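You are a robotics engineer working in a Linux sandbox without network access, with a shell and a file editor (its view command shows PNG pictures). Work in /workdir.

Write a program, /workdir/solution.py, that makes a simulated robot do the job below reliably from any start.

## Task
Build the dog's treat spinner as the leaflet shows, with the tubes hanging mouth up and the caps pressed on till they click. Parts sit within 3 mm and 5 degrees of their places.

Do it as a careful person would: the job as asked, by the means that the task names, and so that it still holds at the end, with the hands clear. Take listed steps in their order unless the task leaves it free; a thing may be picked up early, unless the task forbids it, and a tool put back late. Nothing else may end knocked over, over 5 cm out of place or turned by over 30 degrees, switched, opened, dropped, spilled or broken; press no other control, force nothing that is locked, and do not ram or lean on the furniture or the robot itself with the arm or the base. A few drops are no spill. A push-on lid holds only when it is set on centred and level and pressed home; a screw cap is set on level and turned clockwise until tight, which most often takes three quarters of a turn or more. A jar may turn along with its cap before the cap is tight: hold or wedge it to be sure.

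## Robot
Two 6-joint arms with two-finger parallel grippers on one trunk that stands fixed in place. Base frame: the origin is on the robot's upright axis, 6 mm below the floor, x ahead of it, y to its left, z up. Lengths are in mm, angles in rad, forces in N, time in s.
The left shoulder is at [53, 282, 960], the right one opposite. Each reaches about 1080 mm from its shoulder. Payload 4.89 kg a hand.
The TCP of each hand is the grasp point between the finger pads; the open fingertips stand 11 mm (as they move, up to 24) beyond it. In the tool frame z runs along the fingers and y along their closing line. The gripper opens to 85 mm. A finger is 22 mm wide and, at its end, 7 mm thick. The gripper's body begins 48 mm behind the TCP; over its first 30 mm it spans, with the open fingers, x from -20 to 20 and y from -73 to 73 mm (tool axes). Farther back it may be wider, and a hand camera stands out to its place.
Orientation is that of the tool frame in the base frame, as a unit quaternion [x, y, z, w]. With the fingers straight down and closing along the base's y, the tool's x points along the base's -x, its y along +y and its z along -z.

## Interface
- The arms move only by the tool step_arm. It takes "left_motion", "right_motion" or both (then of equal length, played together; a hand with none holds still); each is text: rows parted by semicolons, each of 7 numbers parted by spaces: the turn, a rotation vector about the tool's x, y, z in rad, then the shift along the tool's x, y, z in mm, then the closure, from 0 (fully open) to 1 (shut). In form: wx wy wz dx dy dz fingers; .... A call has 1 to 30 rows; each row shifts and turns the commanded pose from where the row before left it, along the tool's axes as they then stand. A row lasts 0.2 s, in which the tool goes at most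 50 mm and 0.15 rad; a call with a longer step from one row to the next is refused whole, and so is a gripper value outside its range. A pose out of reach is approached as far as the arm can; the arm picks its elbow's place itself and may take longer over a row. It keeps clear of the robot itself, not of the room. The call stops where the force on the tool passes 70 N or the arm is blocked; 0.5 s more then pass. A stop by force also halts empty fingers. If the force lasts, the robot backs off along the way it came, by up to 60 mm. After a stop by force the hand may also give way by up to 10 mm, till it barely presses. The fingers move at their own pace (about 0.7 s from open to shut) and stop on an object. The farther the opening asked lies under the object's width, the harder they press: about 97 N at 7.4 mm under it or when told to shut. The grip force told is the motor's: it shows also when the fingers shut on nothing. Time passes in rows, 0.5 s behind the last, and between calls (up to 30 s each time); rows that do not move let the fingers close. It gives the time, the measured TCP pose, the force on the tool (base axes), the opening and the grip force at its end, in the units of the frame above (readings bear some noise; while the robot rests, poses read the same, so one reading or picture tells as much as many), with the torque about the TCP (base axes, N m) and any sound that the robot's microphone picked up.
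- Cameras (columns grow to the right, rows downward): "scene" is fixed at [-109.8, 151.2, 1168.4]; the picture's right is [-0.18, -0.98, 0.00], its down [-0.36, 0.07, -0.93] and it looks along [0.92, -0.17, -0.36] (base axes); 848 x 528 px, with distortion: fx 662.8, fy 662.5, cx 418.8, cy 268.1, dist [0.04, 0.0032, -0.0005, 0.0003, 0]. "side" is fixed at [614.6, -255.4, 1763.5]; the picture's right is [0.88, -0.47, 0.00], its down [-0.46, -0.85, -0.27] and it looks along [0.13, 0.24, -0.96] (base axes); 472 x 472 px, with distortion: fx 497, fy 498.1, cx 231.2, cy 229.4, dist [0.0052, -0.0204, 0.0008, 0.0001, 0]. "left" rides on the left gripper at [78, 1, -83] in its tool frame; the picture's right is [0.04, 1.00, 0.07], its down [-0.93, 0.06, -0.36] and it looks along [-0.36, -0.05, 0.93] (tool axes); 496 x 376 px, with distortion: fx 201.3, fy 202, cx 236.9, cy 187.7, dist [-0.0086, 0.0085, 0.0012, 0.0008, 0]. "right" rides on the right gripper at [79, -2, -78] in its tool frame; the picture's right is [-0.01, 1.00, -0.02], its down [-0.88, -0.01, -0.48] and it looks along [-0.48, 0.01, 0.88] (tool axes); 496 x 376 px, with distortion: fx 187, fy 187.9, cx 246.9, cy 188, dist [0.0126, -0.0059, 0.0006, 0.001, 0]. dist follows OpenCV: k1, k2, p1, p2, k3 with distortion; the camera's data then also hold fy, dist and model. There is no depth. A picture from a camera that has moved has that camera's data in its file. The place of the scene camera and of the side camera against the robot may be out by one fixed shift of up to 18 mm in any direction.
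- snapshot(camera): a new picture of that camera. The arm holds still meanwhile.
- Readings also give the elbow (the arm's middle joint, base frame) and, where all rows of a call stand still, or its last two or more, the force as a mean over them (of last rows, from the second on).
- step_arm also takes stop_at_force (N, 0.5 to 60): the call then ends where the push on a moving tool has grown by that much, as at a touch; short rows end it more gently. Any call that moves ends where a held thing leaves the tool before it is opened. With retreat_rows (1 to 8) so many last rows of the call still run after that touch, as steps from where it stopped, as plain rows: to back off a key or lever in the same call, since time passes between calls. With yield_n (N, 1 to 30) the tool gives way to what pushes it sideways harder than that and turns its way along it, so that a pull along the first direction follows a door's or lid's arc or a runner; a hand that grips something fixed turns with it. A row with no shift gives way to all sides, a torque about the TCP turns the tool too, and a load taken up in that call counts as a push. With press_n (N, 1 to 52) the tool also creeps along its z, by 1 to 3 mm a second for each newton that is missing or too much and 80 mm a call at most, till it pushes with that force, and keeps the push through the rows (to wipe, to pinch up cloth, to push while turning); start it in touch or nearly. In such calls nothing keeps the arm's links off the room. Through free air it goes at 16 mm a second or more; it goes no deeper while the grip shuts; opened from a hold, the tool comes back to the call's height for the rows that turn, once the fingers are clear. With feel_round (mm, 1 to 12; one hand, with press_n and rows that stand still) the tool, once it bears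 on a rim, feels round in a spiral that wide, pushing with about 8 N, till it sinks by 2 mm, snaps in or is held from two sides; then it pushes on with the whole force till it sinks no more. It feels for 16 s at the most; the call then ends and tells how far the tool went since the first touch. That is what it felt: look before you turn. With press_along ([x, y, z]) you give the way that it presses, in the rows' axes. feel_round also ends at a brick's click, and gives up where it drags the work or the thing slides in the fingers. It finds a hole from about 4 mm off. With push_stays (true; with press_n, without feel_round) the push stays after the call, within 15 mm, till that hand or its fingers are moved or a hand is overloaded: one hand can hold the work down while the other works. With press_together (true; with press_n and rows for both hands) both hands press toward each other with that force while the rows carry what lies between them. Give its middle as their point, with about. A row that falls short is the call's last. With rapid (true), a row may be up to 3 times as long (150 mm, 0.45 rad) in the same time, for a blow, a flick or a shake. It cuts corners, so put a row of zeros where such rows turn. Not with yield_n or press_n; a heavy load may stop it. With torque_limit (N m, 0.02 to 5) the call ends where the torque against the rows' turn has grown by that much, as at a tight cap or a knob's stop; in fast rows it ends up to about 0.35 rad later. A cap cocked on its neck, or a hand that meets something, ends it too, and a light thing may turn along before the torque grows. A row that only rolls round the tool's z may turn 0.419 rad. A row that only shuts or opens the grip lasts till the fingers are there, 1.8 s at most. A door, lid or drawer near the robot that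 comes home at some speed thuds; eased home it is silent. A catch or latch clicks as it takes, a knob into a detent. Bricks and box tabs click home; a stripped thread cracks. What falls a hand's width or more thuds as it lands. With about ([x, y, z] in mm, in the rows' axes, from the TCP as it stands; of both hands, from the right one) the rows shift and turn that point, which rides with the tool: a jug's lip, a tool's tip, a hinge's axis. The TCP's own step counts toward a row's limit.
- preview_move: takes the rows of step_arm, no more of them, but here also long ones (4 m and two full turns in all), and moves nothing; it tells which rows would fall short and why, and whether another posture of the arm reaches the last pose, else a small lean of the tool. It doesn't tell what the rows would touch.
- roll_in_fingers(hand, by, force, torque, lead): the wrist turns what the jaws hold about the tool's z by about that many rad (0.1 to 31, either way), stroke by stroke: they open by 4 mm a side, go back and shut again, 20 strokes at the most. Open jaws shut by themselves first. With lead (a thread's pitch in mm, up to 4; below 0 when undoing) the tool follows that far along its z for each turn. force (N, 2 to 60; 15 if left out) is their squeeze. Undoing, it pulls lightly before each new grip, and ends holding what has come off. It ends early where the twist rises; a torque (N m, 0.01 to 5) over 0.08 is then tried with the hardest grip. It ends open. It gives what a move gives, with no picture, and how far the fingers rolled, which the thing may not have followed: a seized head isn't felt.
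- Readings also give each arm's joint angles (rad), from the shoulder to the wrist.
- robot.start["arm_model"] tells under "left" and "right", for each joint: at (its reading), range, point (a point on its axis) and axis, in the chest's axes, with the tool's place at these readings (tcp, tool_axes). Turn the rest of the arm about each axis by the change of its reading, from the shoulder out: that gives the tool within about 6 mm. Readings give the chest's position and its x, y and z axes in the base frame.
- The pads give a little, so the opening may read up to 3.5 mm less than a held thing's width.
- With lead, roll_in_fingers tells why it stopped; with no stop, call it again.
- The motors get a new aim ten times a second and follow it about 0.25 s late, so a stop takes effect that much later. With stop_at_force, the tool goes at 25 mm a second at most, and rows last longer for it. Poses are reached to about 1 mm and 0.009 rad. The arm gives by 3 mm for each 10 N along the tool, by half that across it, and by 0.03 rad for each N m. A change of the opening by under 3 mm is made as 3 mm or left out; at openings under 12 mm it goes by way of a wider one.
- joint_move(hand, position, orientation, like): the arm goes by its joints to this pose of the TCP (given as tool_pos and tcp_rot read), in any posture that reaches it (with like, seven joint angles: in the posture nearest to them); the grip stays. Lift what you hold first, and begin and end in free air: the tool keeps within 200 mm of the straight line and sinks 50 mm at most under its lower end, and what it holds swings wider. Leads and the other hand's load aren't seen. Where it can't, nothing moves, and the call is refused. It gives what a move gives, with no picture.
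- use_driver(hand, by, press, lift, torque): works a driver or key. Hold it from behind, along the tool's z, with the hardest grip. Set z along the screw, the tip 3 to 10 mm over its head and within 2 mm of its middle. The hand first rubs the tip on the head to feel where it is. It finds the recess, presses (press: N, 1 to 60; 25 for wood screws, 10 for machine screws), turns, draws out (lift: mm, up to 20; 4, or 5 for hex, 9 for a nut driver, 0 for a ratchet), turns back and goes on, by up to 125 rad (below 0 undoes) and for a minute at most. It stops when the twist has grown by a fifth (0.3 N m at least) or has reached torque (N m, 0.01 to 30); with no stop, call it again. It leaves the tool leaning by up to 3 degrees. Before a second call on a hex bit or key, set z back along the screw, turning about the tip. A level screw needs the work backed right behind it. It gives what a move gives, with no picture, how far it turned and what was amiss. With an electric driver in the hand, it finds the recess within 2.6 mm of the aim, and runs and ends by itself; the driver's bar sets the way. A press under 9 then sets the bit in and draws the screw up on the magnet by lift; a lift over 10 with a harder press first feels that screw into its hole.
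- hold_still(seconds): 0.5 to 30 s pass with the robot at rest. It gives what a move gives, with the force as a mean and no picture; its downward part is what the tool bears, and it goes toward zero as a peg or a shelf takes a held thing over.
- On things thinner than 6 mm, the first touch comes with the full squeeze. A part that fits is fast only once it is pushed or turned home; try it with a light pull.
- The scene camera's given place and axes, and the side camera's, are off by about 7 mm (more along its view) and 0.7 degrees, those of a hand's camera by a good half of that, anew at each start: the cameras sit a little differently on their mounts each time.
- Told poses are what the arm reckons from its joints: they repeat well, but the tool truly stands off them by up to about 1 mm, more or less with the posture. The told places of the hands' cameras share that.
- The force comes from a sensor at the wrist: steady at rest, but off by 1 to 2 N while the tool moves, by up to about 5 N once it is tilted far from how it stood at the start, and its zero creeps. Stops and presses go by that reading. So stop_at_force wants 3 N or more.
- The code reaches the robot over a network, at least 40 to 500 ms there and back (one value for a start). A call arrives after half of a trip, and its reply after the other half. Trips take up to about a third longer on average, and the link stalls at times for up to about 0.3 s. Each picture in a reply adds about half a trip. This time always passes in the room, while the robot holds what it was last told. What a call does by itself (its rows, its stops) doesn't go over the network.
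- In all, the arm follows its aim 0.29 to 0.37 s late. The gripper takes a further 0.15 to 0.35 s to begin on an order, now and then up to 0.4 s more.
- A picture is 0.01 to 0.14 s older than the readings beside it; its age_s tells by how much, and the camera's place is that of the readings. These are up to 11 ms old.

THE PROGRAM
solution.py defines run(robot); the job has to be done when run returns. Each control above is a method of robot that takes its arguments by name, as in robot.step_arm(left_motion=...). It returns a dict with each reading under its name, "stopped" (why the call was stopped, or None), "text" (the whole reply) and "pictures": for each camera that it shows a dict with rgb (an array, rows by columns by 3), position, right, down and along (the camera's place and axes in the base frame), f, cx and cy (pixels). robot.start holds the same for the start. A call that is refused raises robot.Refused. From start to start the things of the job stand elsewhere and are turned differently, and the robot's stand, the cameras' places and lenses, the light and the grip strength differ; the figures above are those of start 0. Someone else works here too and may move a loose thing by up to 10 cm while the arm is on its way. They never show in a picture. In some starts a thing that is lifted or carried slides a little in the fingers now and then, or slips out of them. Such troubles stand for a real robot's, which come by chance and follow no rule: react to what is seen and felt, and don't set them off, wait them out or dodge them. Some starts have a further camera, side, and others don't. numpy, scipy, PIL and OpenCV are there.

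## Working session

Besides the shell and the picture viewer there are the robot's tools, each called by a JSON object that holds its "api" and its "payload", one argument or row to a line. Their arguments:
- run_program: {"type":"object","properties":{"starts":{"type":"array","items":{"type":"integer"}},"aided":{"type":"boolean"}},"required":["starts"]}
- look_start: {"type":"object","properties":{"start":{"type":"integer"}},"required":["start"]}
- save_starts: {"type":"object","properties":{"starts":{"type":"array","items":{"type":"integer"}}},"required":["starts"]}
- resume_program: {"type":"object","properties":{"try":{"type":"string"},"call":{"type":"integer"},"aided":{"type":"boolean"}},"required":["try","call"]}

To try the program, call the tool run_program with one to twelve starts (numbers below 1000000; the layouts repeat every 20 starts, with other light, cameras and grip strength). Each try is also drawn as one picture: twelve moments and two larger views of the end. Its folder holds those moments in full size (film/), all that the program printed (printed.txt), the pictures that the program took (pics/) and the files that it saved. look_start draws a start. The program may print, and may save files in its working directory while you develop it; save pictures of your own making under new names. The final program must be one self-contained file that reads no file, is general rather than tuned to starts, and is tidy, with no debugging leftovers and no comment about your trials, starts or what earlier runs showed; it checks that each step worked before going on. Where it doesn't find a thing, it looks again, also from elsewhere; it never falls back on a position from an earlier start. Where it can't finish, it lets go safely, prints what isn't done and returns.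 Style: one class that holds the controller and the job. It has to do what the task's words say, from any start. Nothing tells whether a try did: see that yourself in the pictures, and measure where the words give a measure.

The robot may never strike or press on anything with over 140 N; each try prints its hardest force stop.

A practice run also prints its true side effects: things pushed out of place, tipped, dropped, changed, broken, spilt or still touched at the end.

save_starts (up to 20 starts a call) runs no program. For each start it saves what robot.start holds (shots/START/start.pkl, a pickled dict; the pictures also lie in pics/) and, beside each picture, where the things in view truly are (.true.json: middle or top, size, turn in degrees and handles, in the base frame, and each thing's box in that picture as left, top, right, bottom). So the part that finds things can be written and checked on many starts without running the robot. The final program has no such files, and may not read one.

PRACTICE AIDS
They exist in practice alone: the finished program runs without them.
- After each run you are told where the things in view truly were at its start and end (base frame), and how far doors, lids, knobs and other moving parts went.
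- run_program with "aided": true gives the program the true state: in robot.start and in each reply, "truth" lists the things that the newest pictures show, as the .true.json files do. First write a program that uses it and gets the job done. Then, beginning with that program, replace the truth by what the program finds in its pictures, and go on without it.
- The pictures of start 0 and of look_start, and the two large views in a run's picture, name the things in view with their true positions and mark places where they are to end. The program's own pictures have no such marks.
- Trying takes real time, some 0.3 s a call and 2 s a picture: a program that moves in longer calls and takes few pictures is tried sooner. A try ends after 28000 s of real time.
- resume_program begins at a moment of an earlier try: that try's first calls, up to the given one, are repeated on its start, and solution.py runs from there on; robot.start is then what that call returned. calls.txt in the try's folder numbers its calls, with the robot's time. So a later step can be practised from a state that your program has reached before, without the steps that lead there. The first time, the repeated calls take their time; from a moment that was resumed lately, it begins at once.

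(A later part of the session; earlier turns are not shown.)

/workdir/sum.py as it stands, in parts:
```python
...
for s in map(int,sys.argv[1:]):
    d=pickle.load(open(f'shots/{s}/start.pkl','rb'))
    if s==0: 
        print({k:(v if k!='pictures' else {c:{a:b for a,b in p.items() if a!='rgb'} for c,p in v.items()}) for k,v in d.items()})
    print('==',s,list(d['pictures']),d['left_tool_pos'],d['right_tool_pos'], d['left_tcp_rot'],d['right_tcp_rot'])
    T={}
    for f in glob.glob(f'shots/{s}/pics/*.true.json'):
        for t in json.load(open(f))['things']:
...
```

View /tmp/m0.png

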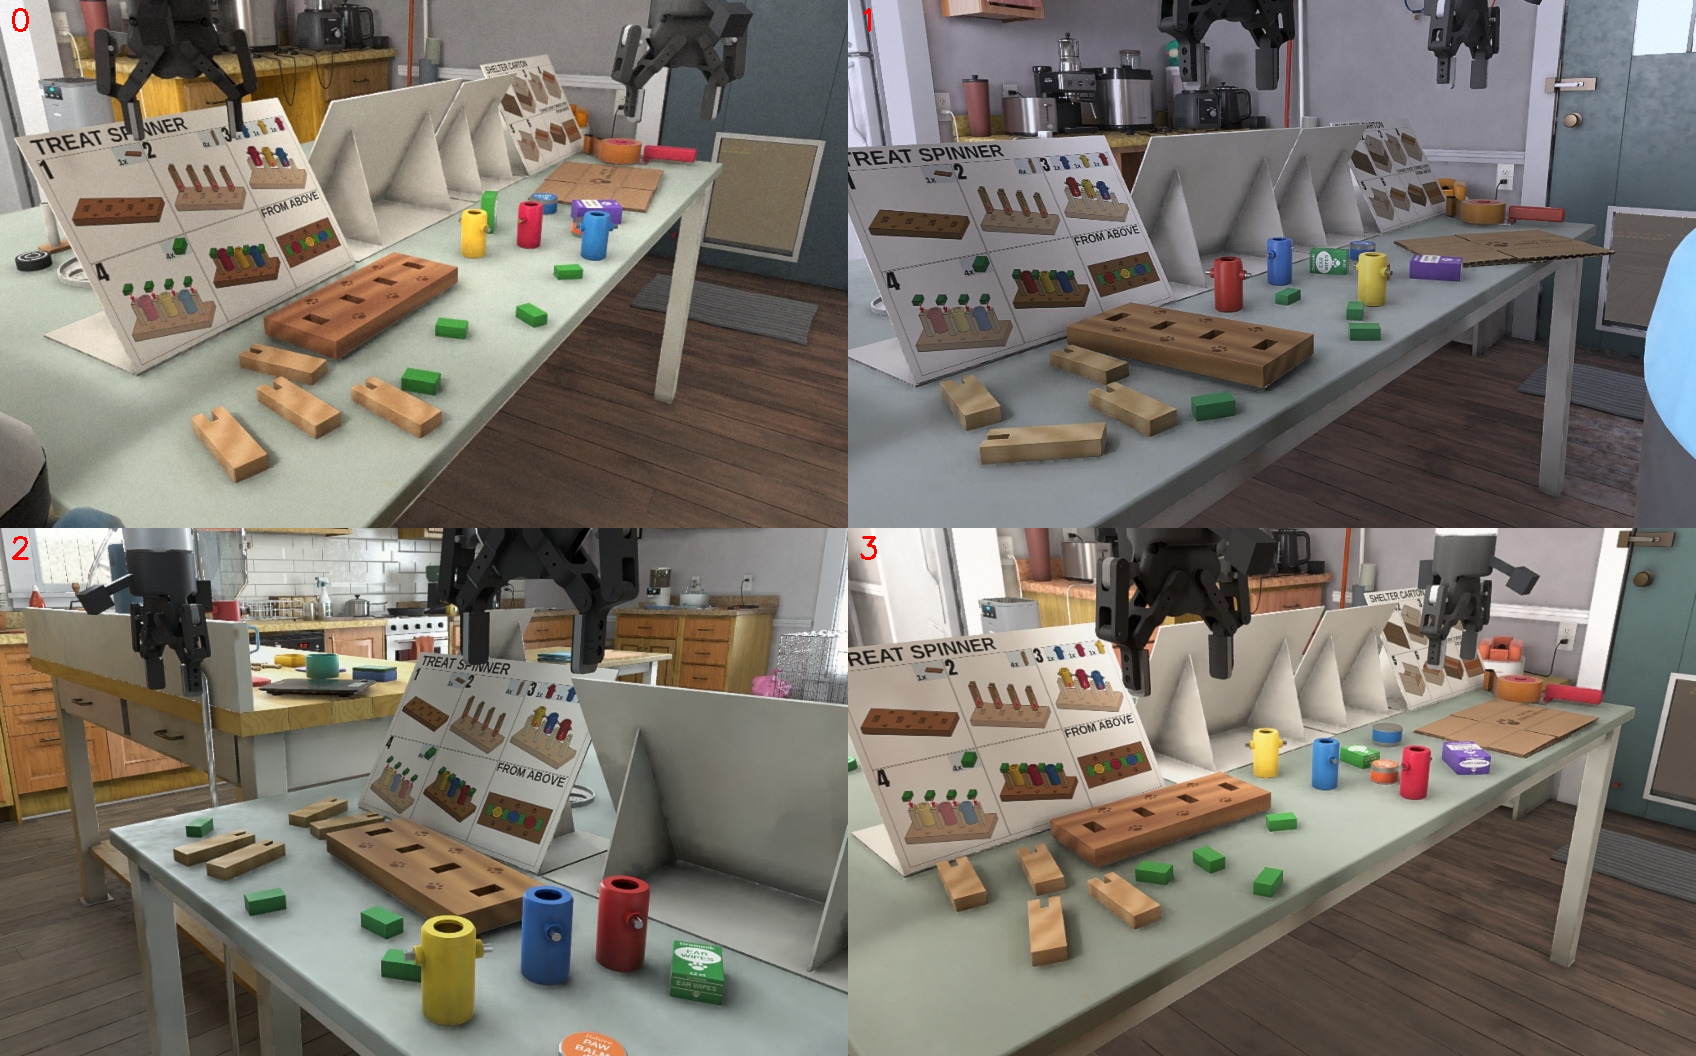

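View /tmp/m4.png

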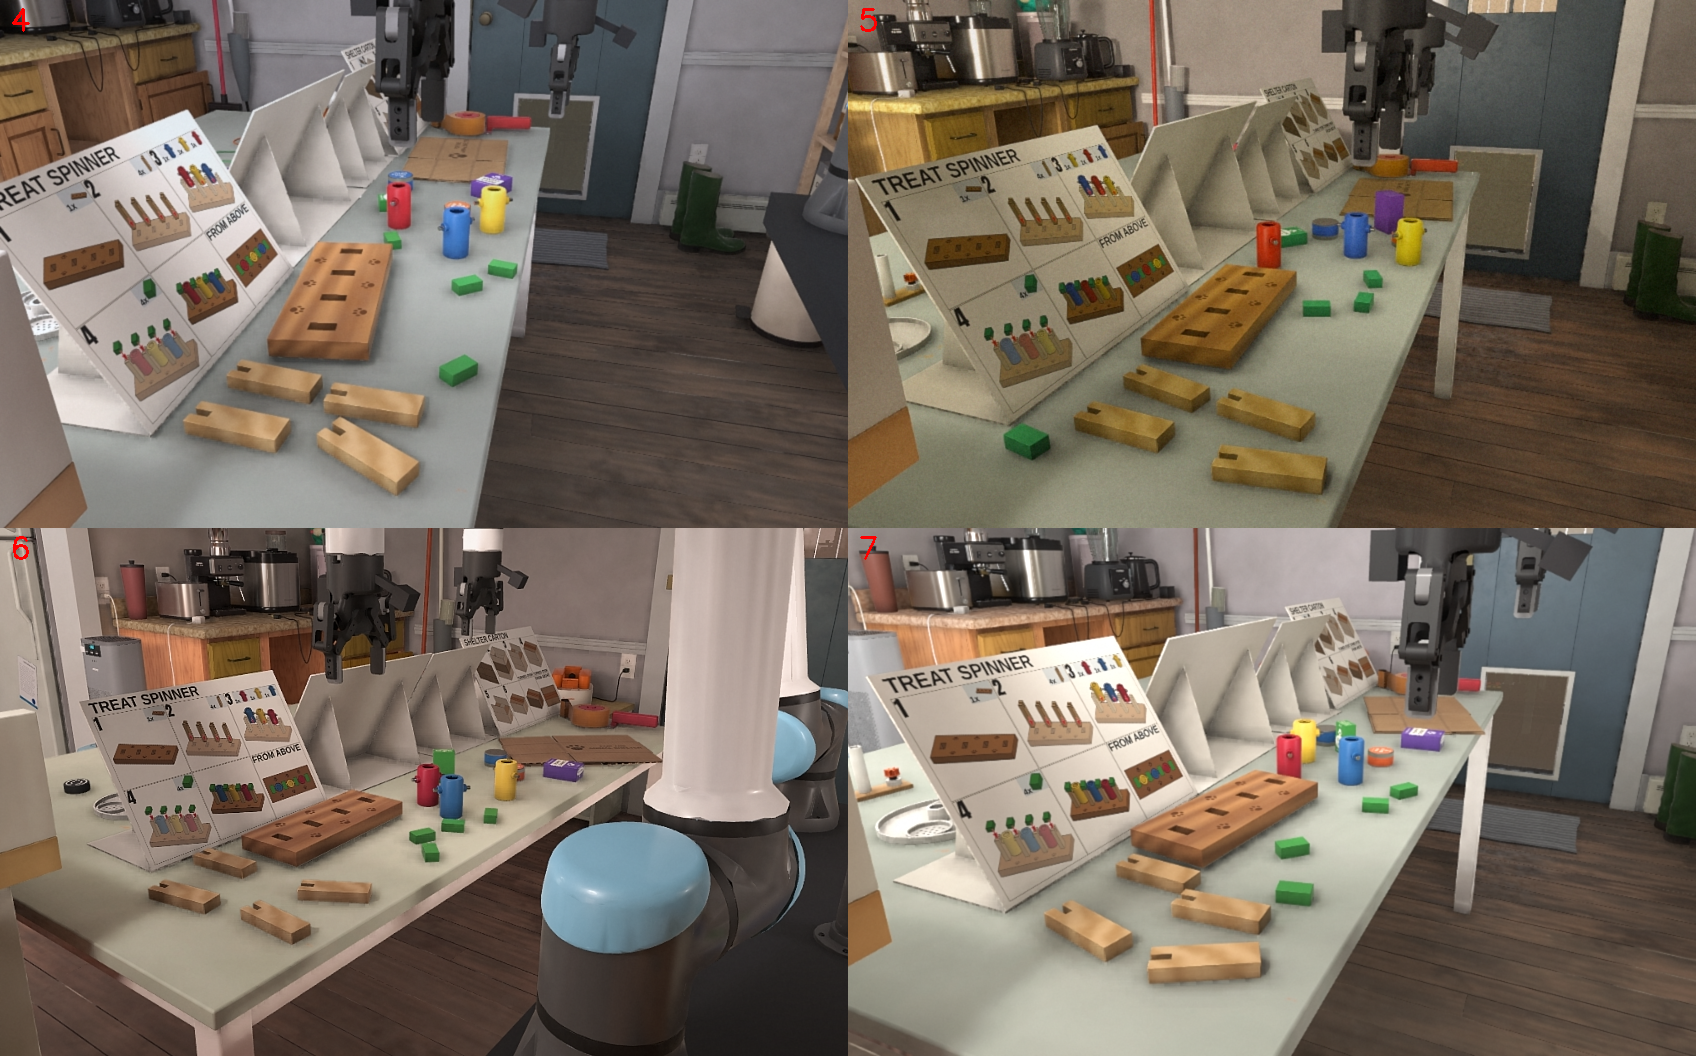

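View /tmp/m8.png

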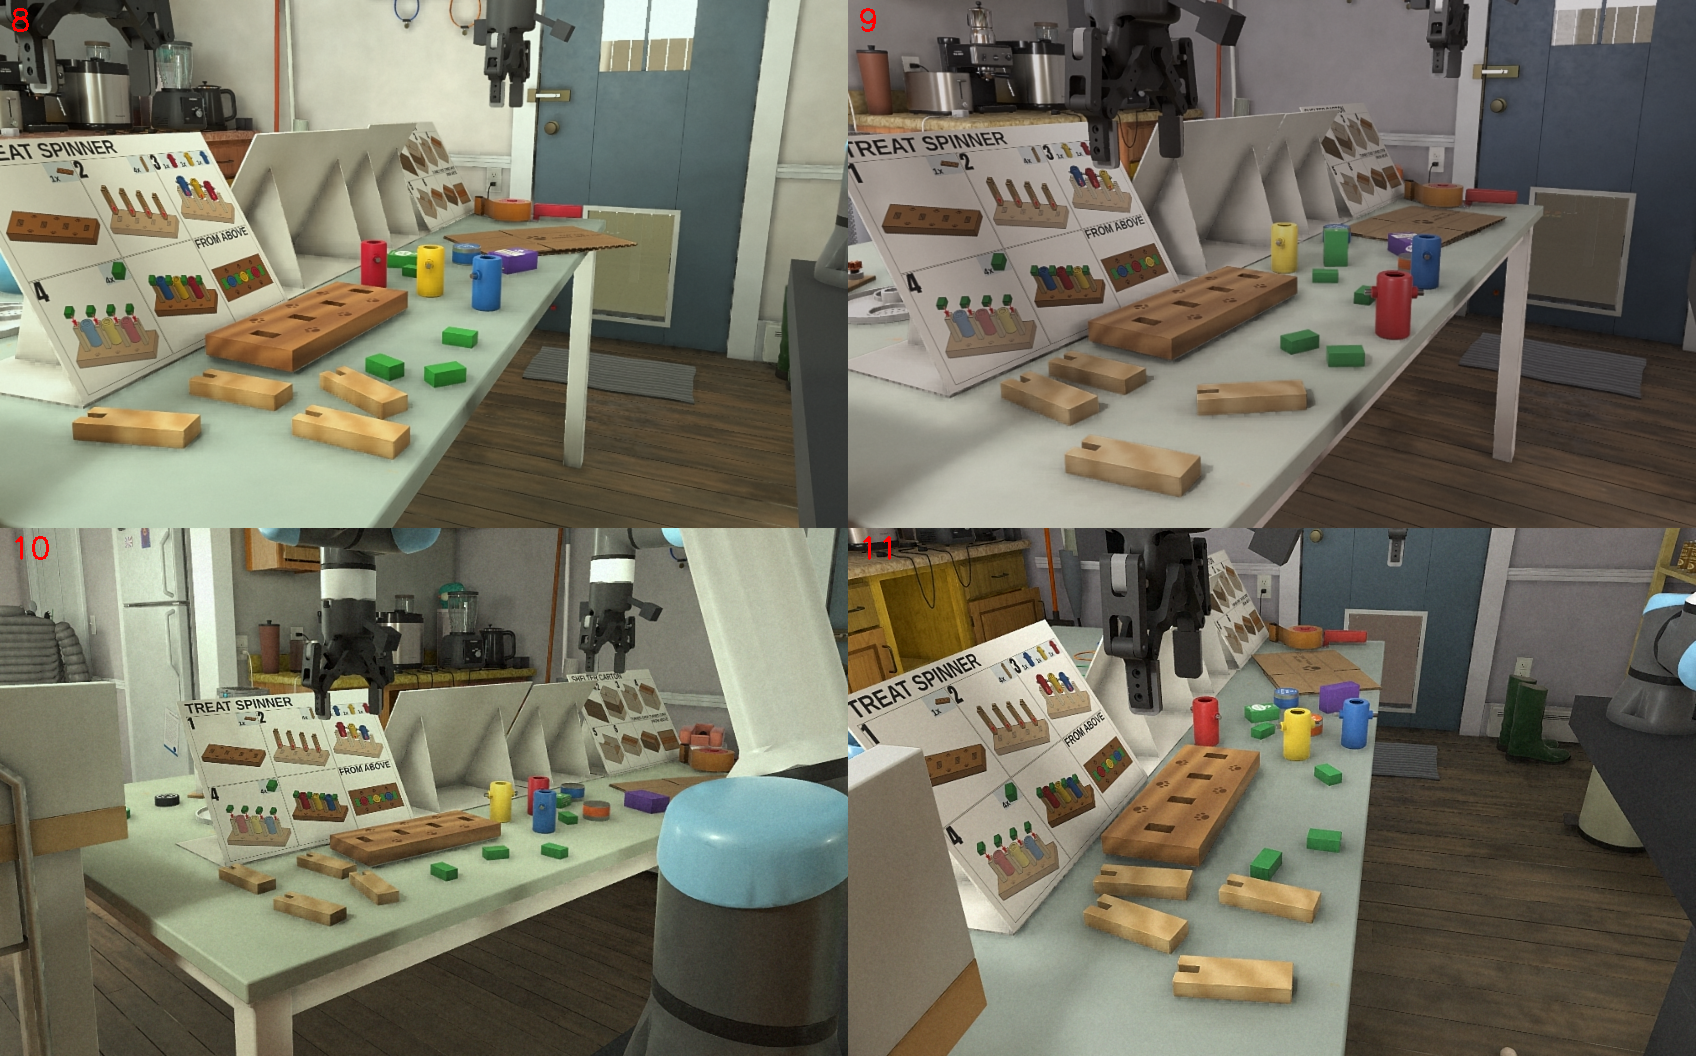

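View /tmp/m12.png

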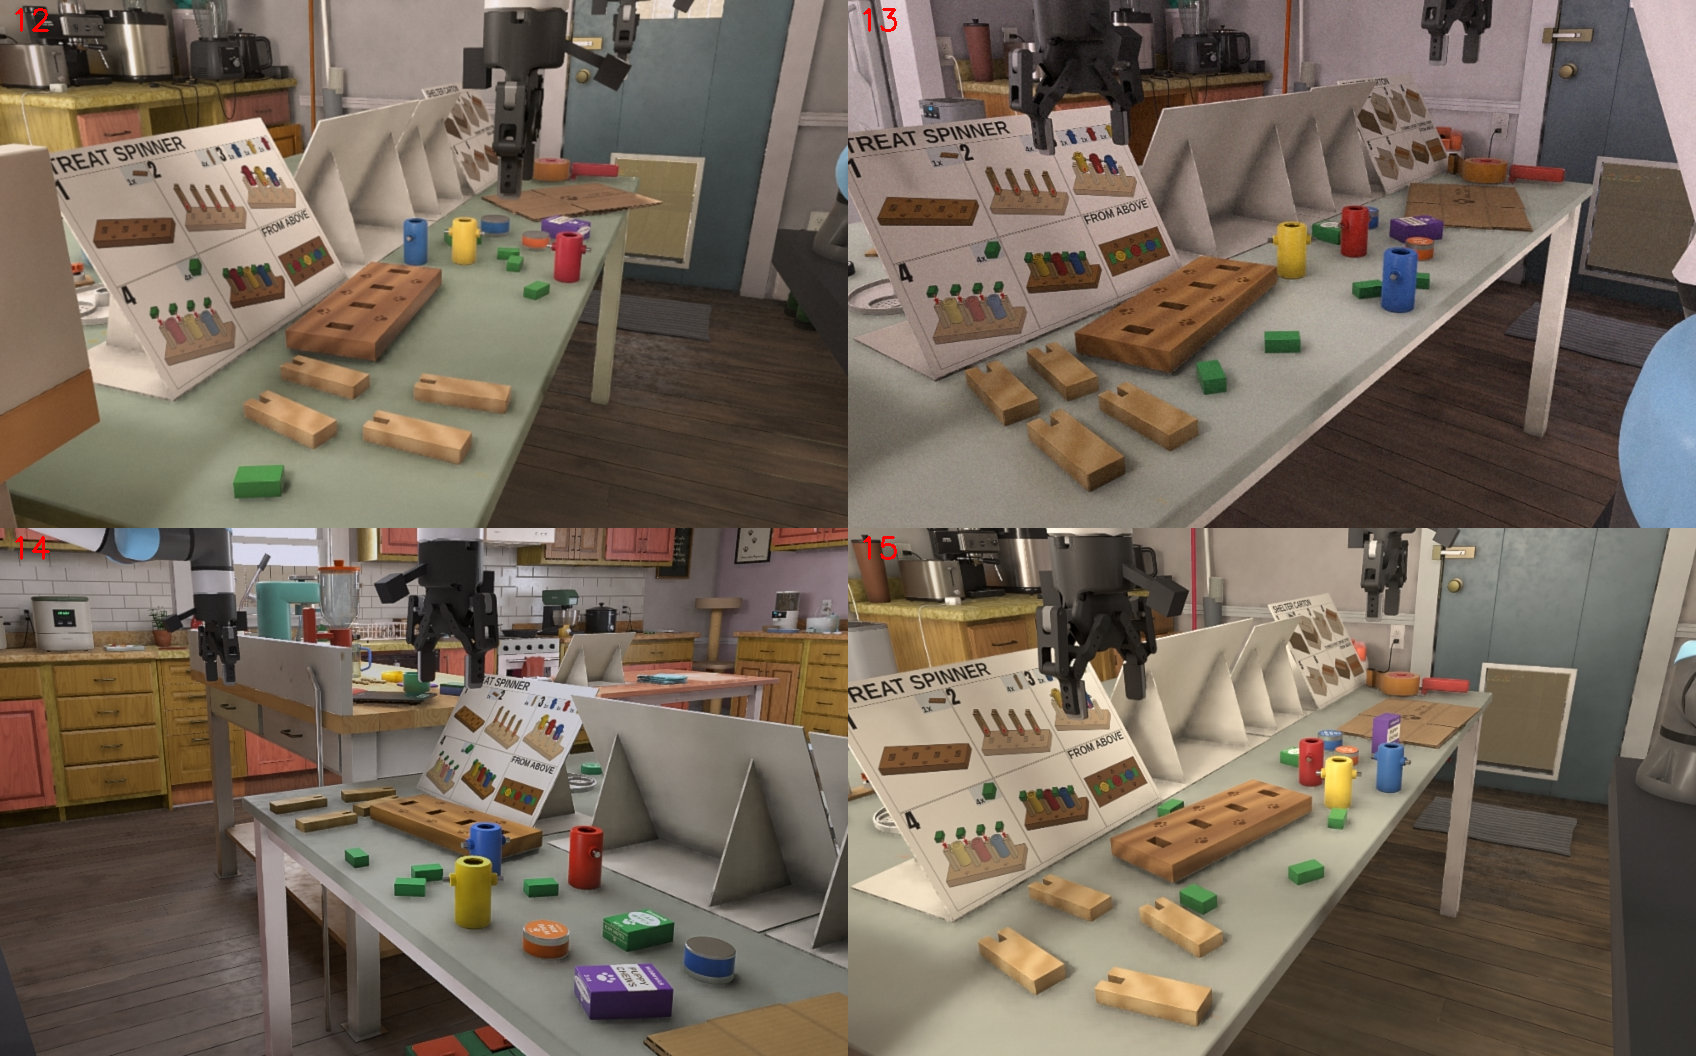

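View /tmp/m16.png

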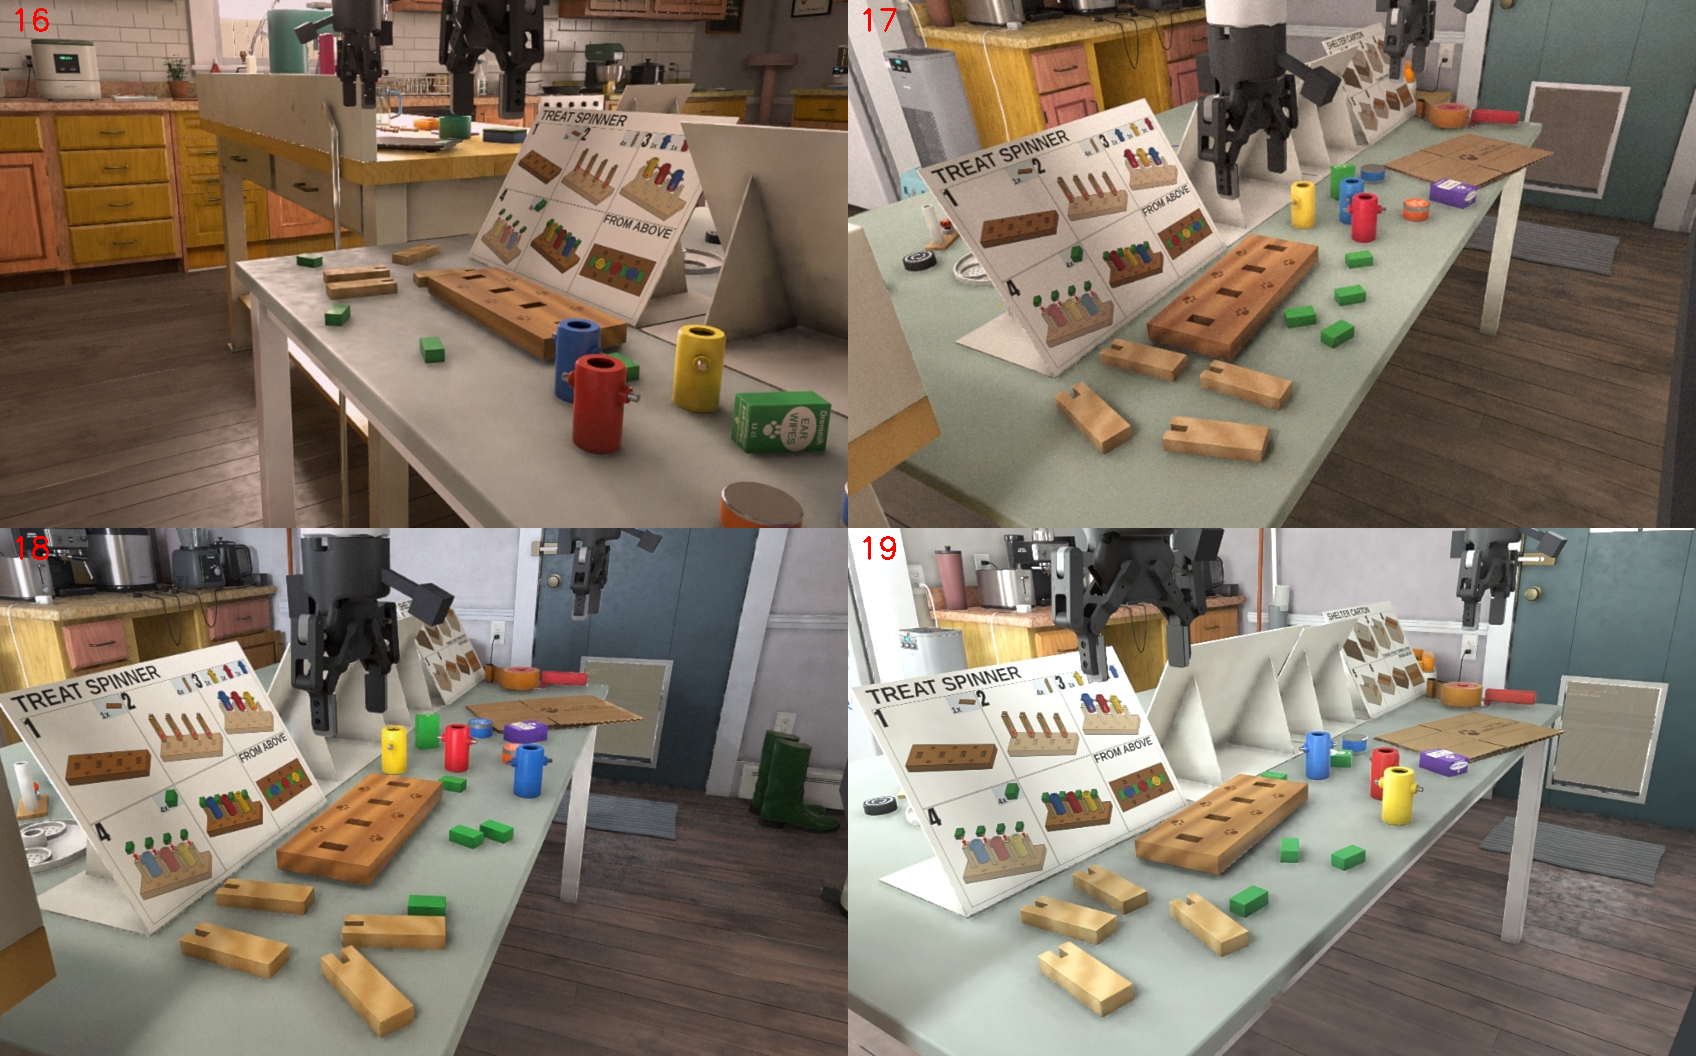

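```bash
cd /workdir; cat > sum2.py <<'E'
import pickle,json,glob,sys,numpy as np,cv2
ims=[]
for s in range(20):
    d=pickle.load(open(f'shots/{s}/start.pkl','rb'))
    T={}
    for f in glob.glob(f'shots/{s}/pics/*.true.json'):
        for t in json.load(open(f))['things']:
            T[(t['name'],tuple(t['centre']))]=t
    P=d['pictures']
    b=[t for t in T.values() if t['name']=='spinner base']
    l=[t for t in T.values() if t['name']=='leaflet']
    print(s,[(t['centre'],t['size'],t['yaw']) for t in b+l],'scene',P['scene']['position'],P['scene']['rgb'].shape[:2],P['scene']['f'],'side',P['side']['position'],P['side']['rgb'].shape[:2],P['side']['f'],P['left']['rgb'].shape[:2],P['left']['f'],P['right']['f'])
    im=np.full((330,400,3),255,np.uint8)
    def px(p): return (int(200-p[1]/4),int(320-p[0]/4))
    for t in T.values():
        c=np.array(t['centre'][:2]);a=np.radians(t['yaw']);sz=t['size']
        if t['name']=='forked post': sz=[sz[2],sz[1]]
        u=np.array([np.cos(a),np.sin(a)]);v=np.array([-u[1],u[0]])
        pts=np.array([px(c+i*u*sz[0]/2+j*v*sz[1]/2) for i,j in((1,1),(1,-1),(-1,-1),(-1,1))])
        col={'forked post':(0,140,255),'keeper cap':(0,180,0),'treat tube':(255,0,0),'spinner base':(0,0,160)}.get(t['name'],(120,120,120))
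        cv2.polylines(im,[pts],True,col,1)
    for h in('left','right'): cv2.circle(im,px(d[h+'_tool_pos']),3,(0,0,0),-1)
    for y in(420,-420): cv2.circle(im,px((60,y)),5,(0,0,0),-1)
    cv2.putText(im,str(s),(10,30),0,1,(0,0,255),2);cv2.rectangle(im,(0,0),(399,329),(0,0,0))
    ims.append(im)
cv2.imwrite('/tmp/lay.png',np.vstack([np.hstack(ims[i:i+5]) for i in range(0,20,5)]))
ims=[]
for s in range(20):
    d=pickle.load(open(f'shots/{s}/start.pkl','rb'))
    im=cv2.resize(d['pictures']['side']['rgb'][:,:,::-1],(380,380));cv2.putText(im,str(s),(10,30),0,1,(0,0,255),2);ims.append(im)
cv2.imwrite('/tmp/side.png',np.vstack([np.hstack(ims[i:i+5]) for i in range(0,20,5)]))
E
python3 sum2.py
```

```text
0 [([766.0, 63.0, 762.0], [293.0, 123.0, 31.0], -44.0), ([848.0, 280.0, 879.0], [420.0, 193.0, 265.0], -42.0)] scene [-109.8  151.2 1168.4] (528, 848) 662.8 side [ 614.6 -255.4 1763.5] (472, 472) 497.0 (376, 496) 201.3 187.0
1 [([721.0, 86.0, 756.0], [302.0, 127.0, 32.0], 12.0)] scene [  75.2  673.8 1061.2] (528, 848) 696.9 side [ 501.1 -217.  1737.6] (472, 472) 538.2 (376, 496) 219.3 220.1
2 [([778.0, -110.0, 754.0], [328.0, 138.0, 35.0], -103.0)] scene [ 132.6 -736.7 1119.6] (528, 848) 725.2 side [ 449.  -244.2 1751.8] (472, 472) 484.6 (376, 496) 179.6 233.0
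3 [([921.0, 80.0, 752.0], [305.0, 128.0, 32.0], -97.0)] scene [ 200.5  676.5 1152.5] (528, 848) 684.4 side [ 607.6   62.3 1776.1] (472, 472) 427.0 (376, 496) 224.8 214.7
4 [([833.0, 8.0, 755.0], [315.0, 132.0, 34.0], -77.0)] scene [ 474.2  776.1 1210.9] (528, 848) 626.4 side [ 500.  -170.5 1764.7] (472, 472) 536.7 (376, 496) 204.5 226.6
5 [([874.0, 89.0, 756.0], [299.0, 126.0, 32.0], -84.0)] scene [ 453.5  877.7 1133.6] (528, 848) 657.5 side [ 514.6 -117.9 1751.1] (472, 472) 541.6 (376, 496) 202.8 196.8
6 [([755.0, -5.0, 747.0], [308.0, 129.0, 33.0], -89.0), ([953.0, -340.0, 863.0], [420.0, 193.0, 265.0], 89.0)] scene [ -96.4  912.8 1254.4] (528, 848) 718.0 side [ 382.6 -131.9 1754.4] (472, 472) 474.4 (376, 496) 216.5 200.2
7 [([880.0, -119.0, 759.0], [308.0, 129.0, 33.0], -98.0)] scene [ 459.2  673.9 1136.5] (528, 848) 628.1 side [ 577.5  -29.8 1776.9] (472, 472) 455.9 (376, 496) 205.3 190.1
8 [([739.0, 29.0, 757.0], [307.0, 129.0, 33.0], -89.0)] scene [ 221.   822.9 1056.5] (528, 848) 710.9 side [ 324.   235.7 1757.3] (472, 472) 508.8 (376, 496) 215.1 186.6
9 [([789.0, -109.0, 749.0], [316.0, 132.0, 34.0], -94.0), ([982.0, 10.0, 865.0], [420.0, 193.0, 265.0], -93.0)] scene [ 259.3  720.6 1072.5] (528, 848) 710.9 side [ 367.4 -180.3 1763.8] (472, 472) 487.6 (376, 496) 199.8 229.9
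10 [] scene [-149.5  902.2 1140.1] (528, 848) 725.2 side [ 355.2   38.6 1742.3] (472, 472) 528.8 (376, 496) 226.7 222.5
11 [([821.0, 3.0, 760.0], [333.0, 140.0, 35.0], -91.0)] scene [ 528.7  818.9 1209.5] (528, 848) 620.4 side [ 511.9  206.9 1752.2] (472, 472) 440.3 (376, 496) 220.4 214.3
12 [] scene [ 454.1  753.5 1134.6] (528, 848) 669.3 side [ 497.9  244.1 1715.4] (472, 472) 471.8 (376, 496) 194.8 196.1
13 [([730.0, 106.0, 762.0], [319.0, 134.0, 34.0], 109.0), ([926.0, 222.0, 878.0], [420.0, 193.0, 265.0], -83.0)] scene [  61.5  669.2 1128.9] (528, 848) 665.2 side [ 397.7   44.  1754.5] (472, 472) 472.8 (376, 496) 188.2 222.6
14 [([913.0, 32.0, 754.0], [327.0, 137.0, 35.0], 94.0)] scene [ 111.9 -988.6 1152.6] (528, 848) 732.4 side [ 552.2   22.7 1770.2] (472, 472) 516.1 (376, 496) 184.0 208.5
15 [([705.0, -48.0, 764.0], [309.0, 129.0, 33.0], -104.0), ([958.0, 88.0, 880.0], [420.0, 193.0, 265.0], -91.0)] scene [ 257.7  736.4 1173.5] (528, 848) 638.4 side [ 431.3 -248.6 1732.5] (472, 472) 500.7 (376, 496) 203.6 183.7
16 [([821.0, 30.0, 748.0], [292.0, 122.0, 31.0], -88.0), ([1022.0, 146.0, 865.0], [420.0, 193.0, 265.0], -87.0)] scene [ 343.4 -757.5 1061.4] (528, 848) 718.0 side [ 472.9  126.8 1777.8] (472, 472) 434.8 (376, 496) 203.4 219.5
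17 [([748.0, 45.0, 760.0], [322.0, 135.0, 34.0], -83.0), ([955.0, 133.0, 876.0], [420.0, 193.0, 265.0], -86.0)] scene [ 252.8  710.2 1244.6] (528, 848) 604.1 side [ 684.9   70.9 1775.6] (472, 472) 416.5 (376, 496) 185.5 229.0
18 [([806.0, 3.0, 764.0], [323.0, 136.0, 34.0], -83.0), ([1003.0, 157.0, 880.0], [420.0, 193.0, 265.0], -84.0)] scene [ 341.3  762.2 1164.6] (528, 848) 632.9 side [ 485.1  -84.5 1762.9] (472, 472) 449.1 (376, 496) 233.8 201.3
19 [([807.0, -23.0, 747.0], [322.0, 135.0, 34.0], -75.0)] scene [ 142.   684.7 1150.6] (528, 848) 667.5 side [ 313.4   84.8 1728.4] (472, 472) 419.3 (376, 496) 229.3 195.1
```

View /tmp/lay.png

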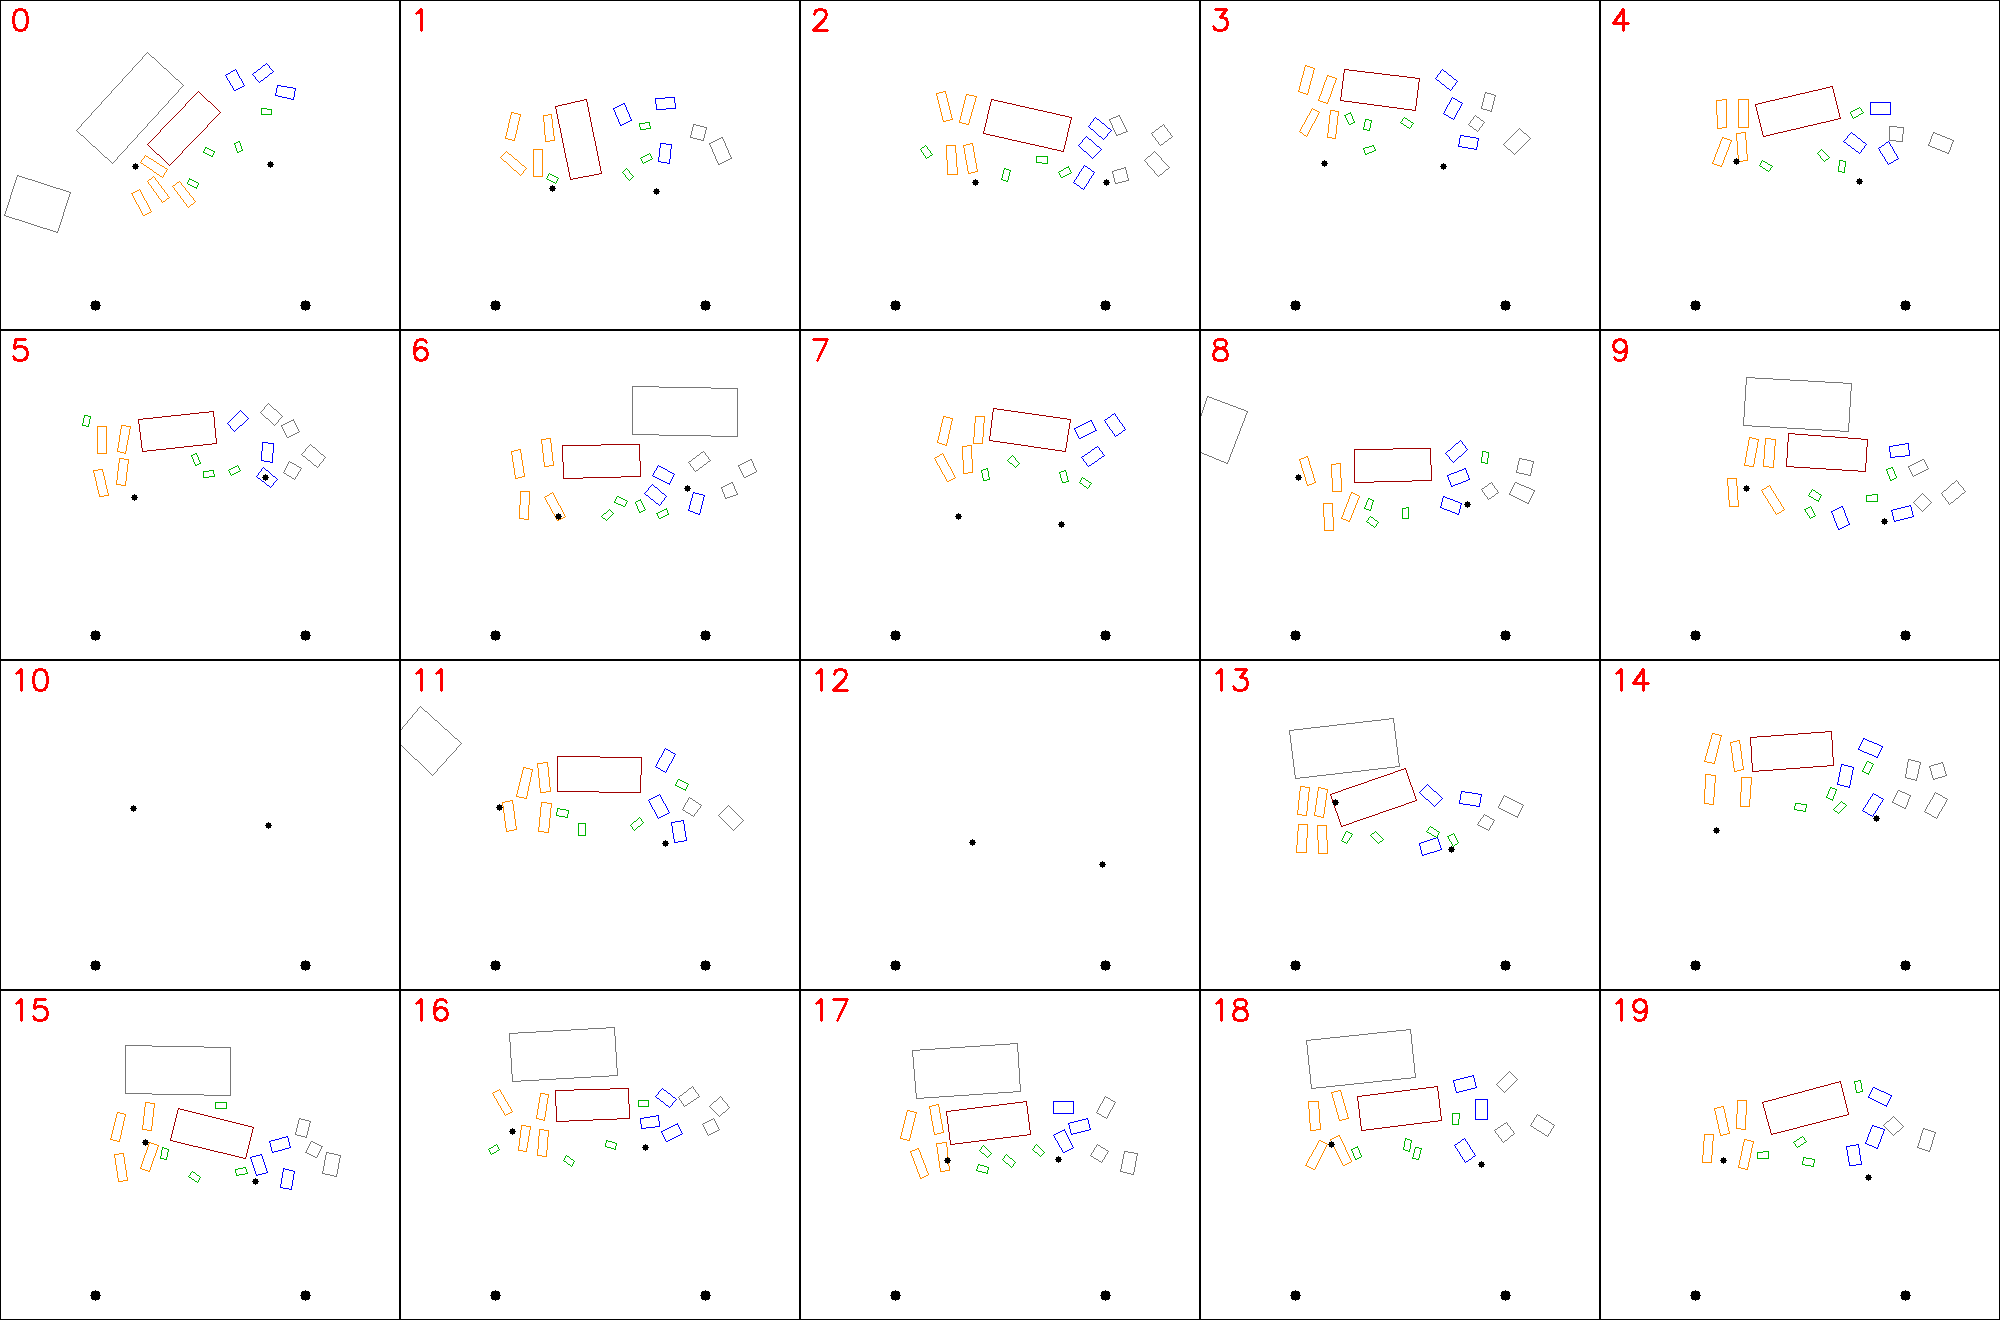

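View /tmp/side.png

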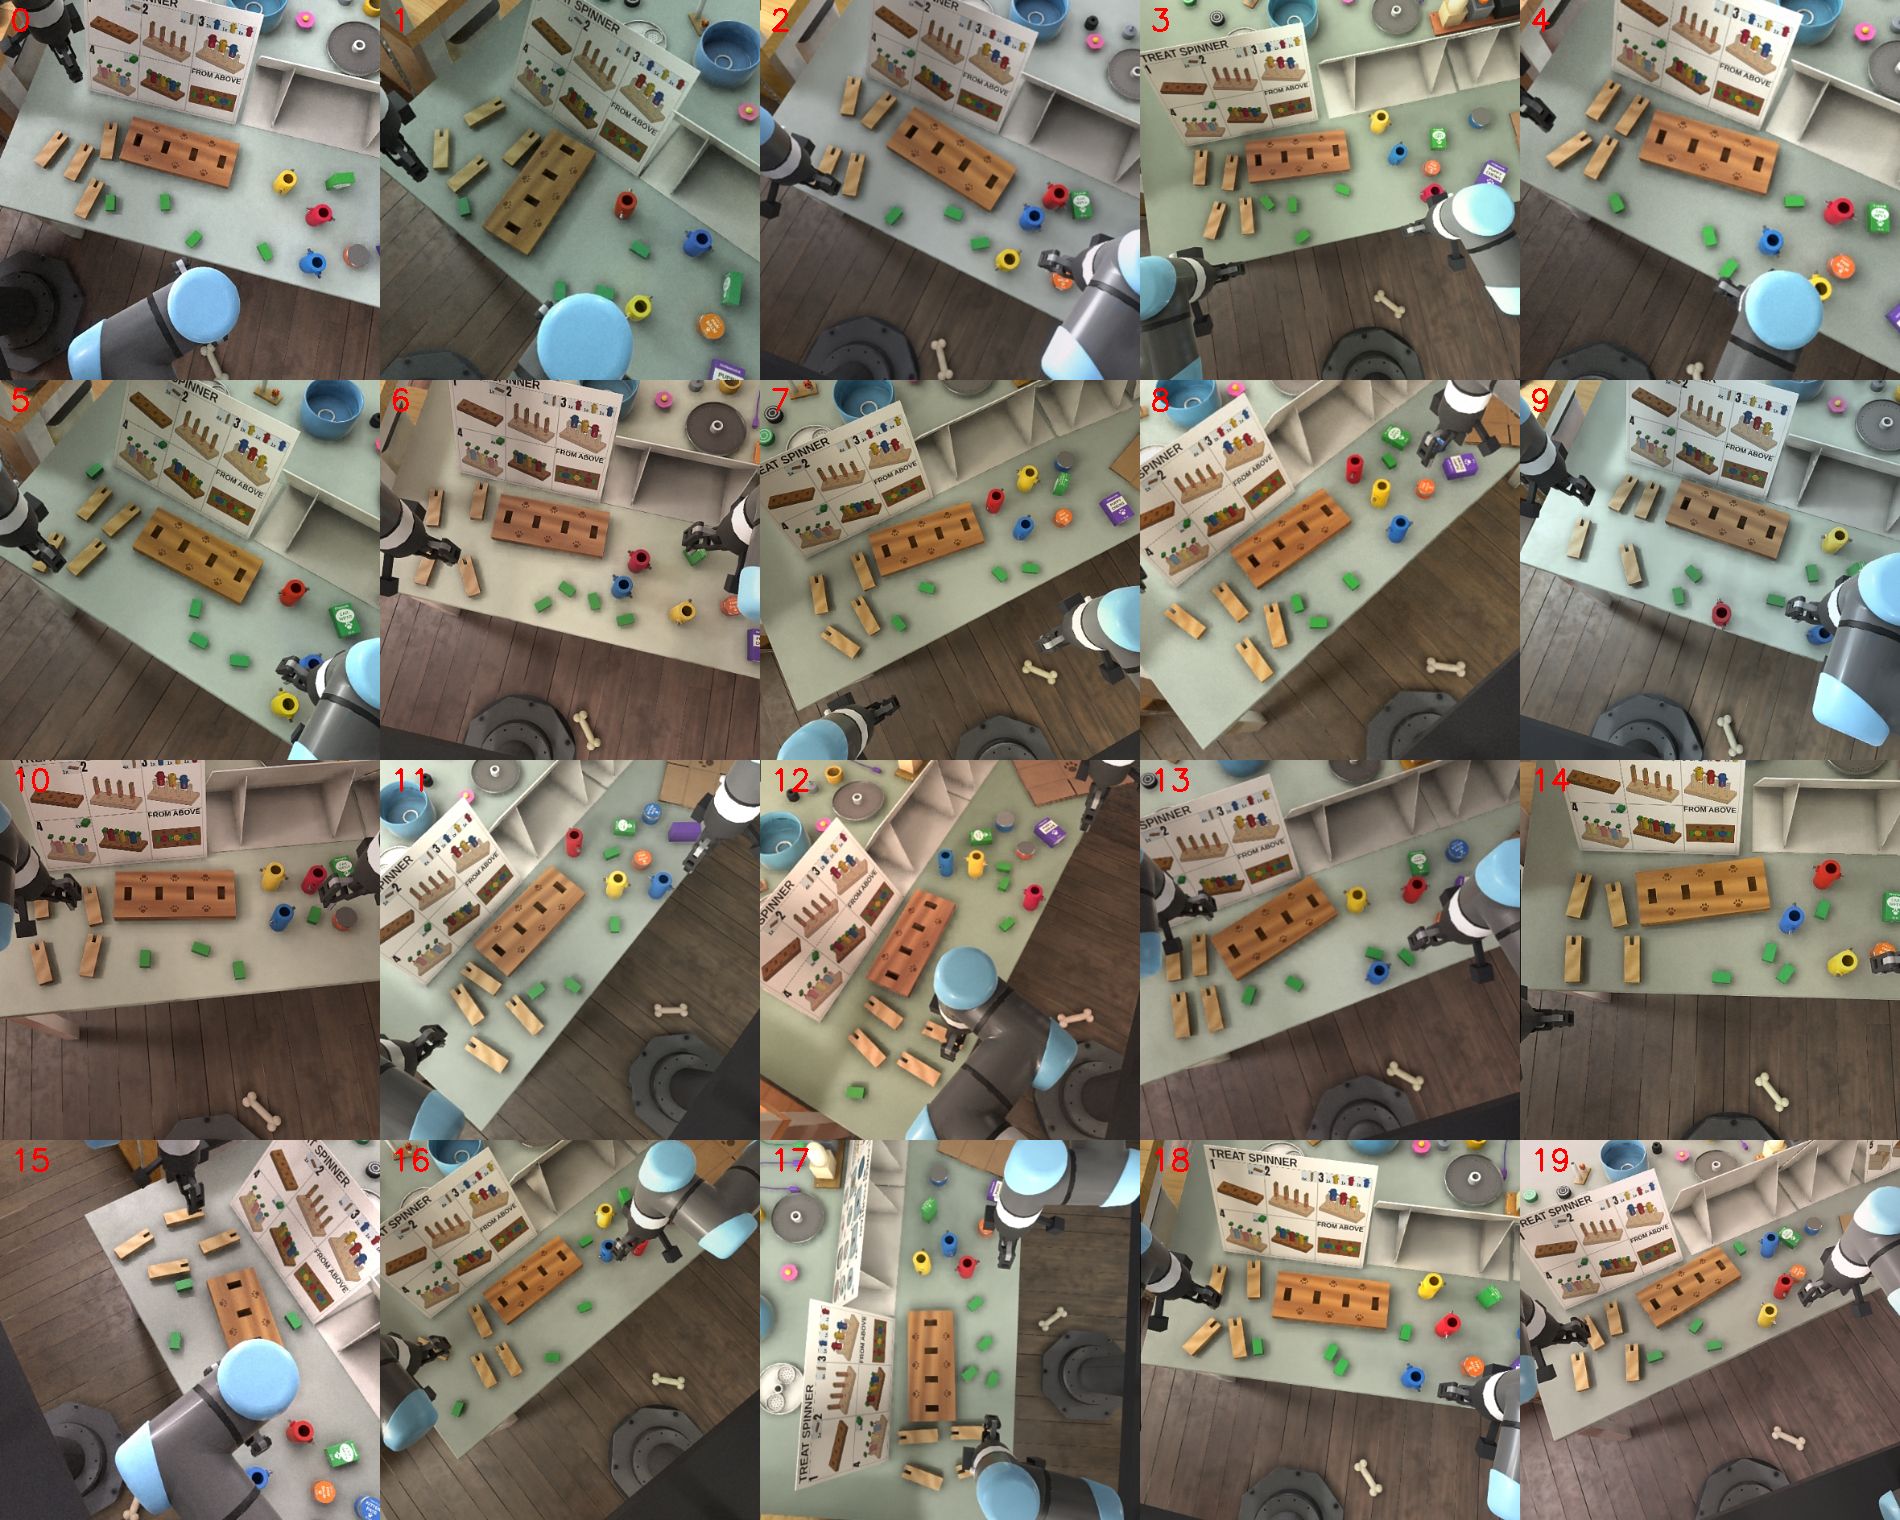

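{"api": "save_starts", "payload": {
  "starts": [20,21,22,23,24,25,26,27,28,29,30,31,32,33,34,35,36,37,38,39]
}}

```text
shots/20: start.pkl, pics/000_scene.true.json, pics/000_right.true.json, pics/000_left.true.json, pics/000_side.true.json
shots/21: start.pkl, pics/000_scene.true.json, pics/000_right.true.json, pics/000_left.true.json, pics/000_side.true.json
shots/22: start.pkl, pics/000_scene.true.json, pics/000_right.true.json, pics/000_left.true.json, pics/000_side.true.json
shots/23: start.pkl, pics/000_scene.true.json, pics/000_right.true.json, pics/000_left.true.json, pics/000_side.true.json
shots/24: start.pkl, pics/000_scene.true.json, pics/000_right.true.json, pics/000_left.true.json, pics/000_side.true.json
shots/25: start.pkl, pics/000_scene.true.json, pics/000_right.true.json, pics/000_left.true.json, pics/000_side.true.json
shots/26: start.pkl, pics/000_scene.true.json, pics/000_right.true.json, pics/000_left.true.json, pics/000_side.true.json
shots/27: start.pkl, pics/000_scene.true.json, pics/000_right.true.json, pics/000_left.true.json, pics/000_side.true.json
shots/28: start.pkl, pics/000_scene.true.json, pics/000_right.true.json, pics/000_left.true.json, pics/000_side.true.json
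shots/29: start.pkl, pics/000_scene.true.json, pics/000_right.true.json, pics/000_left.true.json, pics/000_side.true.json
shots/30: start.pkl, 
shots/31: start.pkl, pics/000_scene.true.json, pics/000_right.true.json, pics/000_left.true.json, pics/000_side.true.json
shots/32: start.pkl, 
shots/33: start.pkl, pics/000_scene.true.json, pics/000_right.true.json, pics/000_left.true.json, pics/000_side.true.json
shots/34: start.pkl, pics/000_scene.true.json, pics/000_right.true.json, pics/000_left.true.json, pics/000_side.true.json
shots/35: start.pkl, pics/000_scene.true.json, pics/000_right.true.json, pics/000_left.true.json, pics/000_side.true.json
shots/36: start.pkl, pics/000_scene.true.json, pics/000_right.true.json, pics/000_left.true.json, pics/000_side.true.json
shots/37: start.pkl, pics/000_scene.true.json, pics/000_right.true.json, pics/000_left.true.json, pics/000_side.true.json
shots/38: start.pkl, pics/000_scene.true.json, pics/000_right.true.json, pics/000_left.true.json, pics/000_side.true.json
shots/39: start.pkl, pics/000_scene.true.json, pics/000_right.true.json, pics/000_left.true.json, pics/000_side.true.json
```

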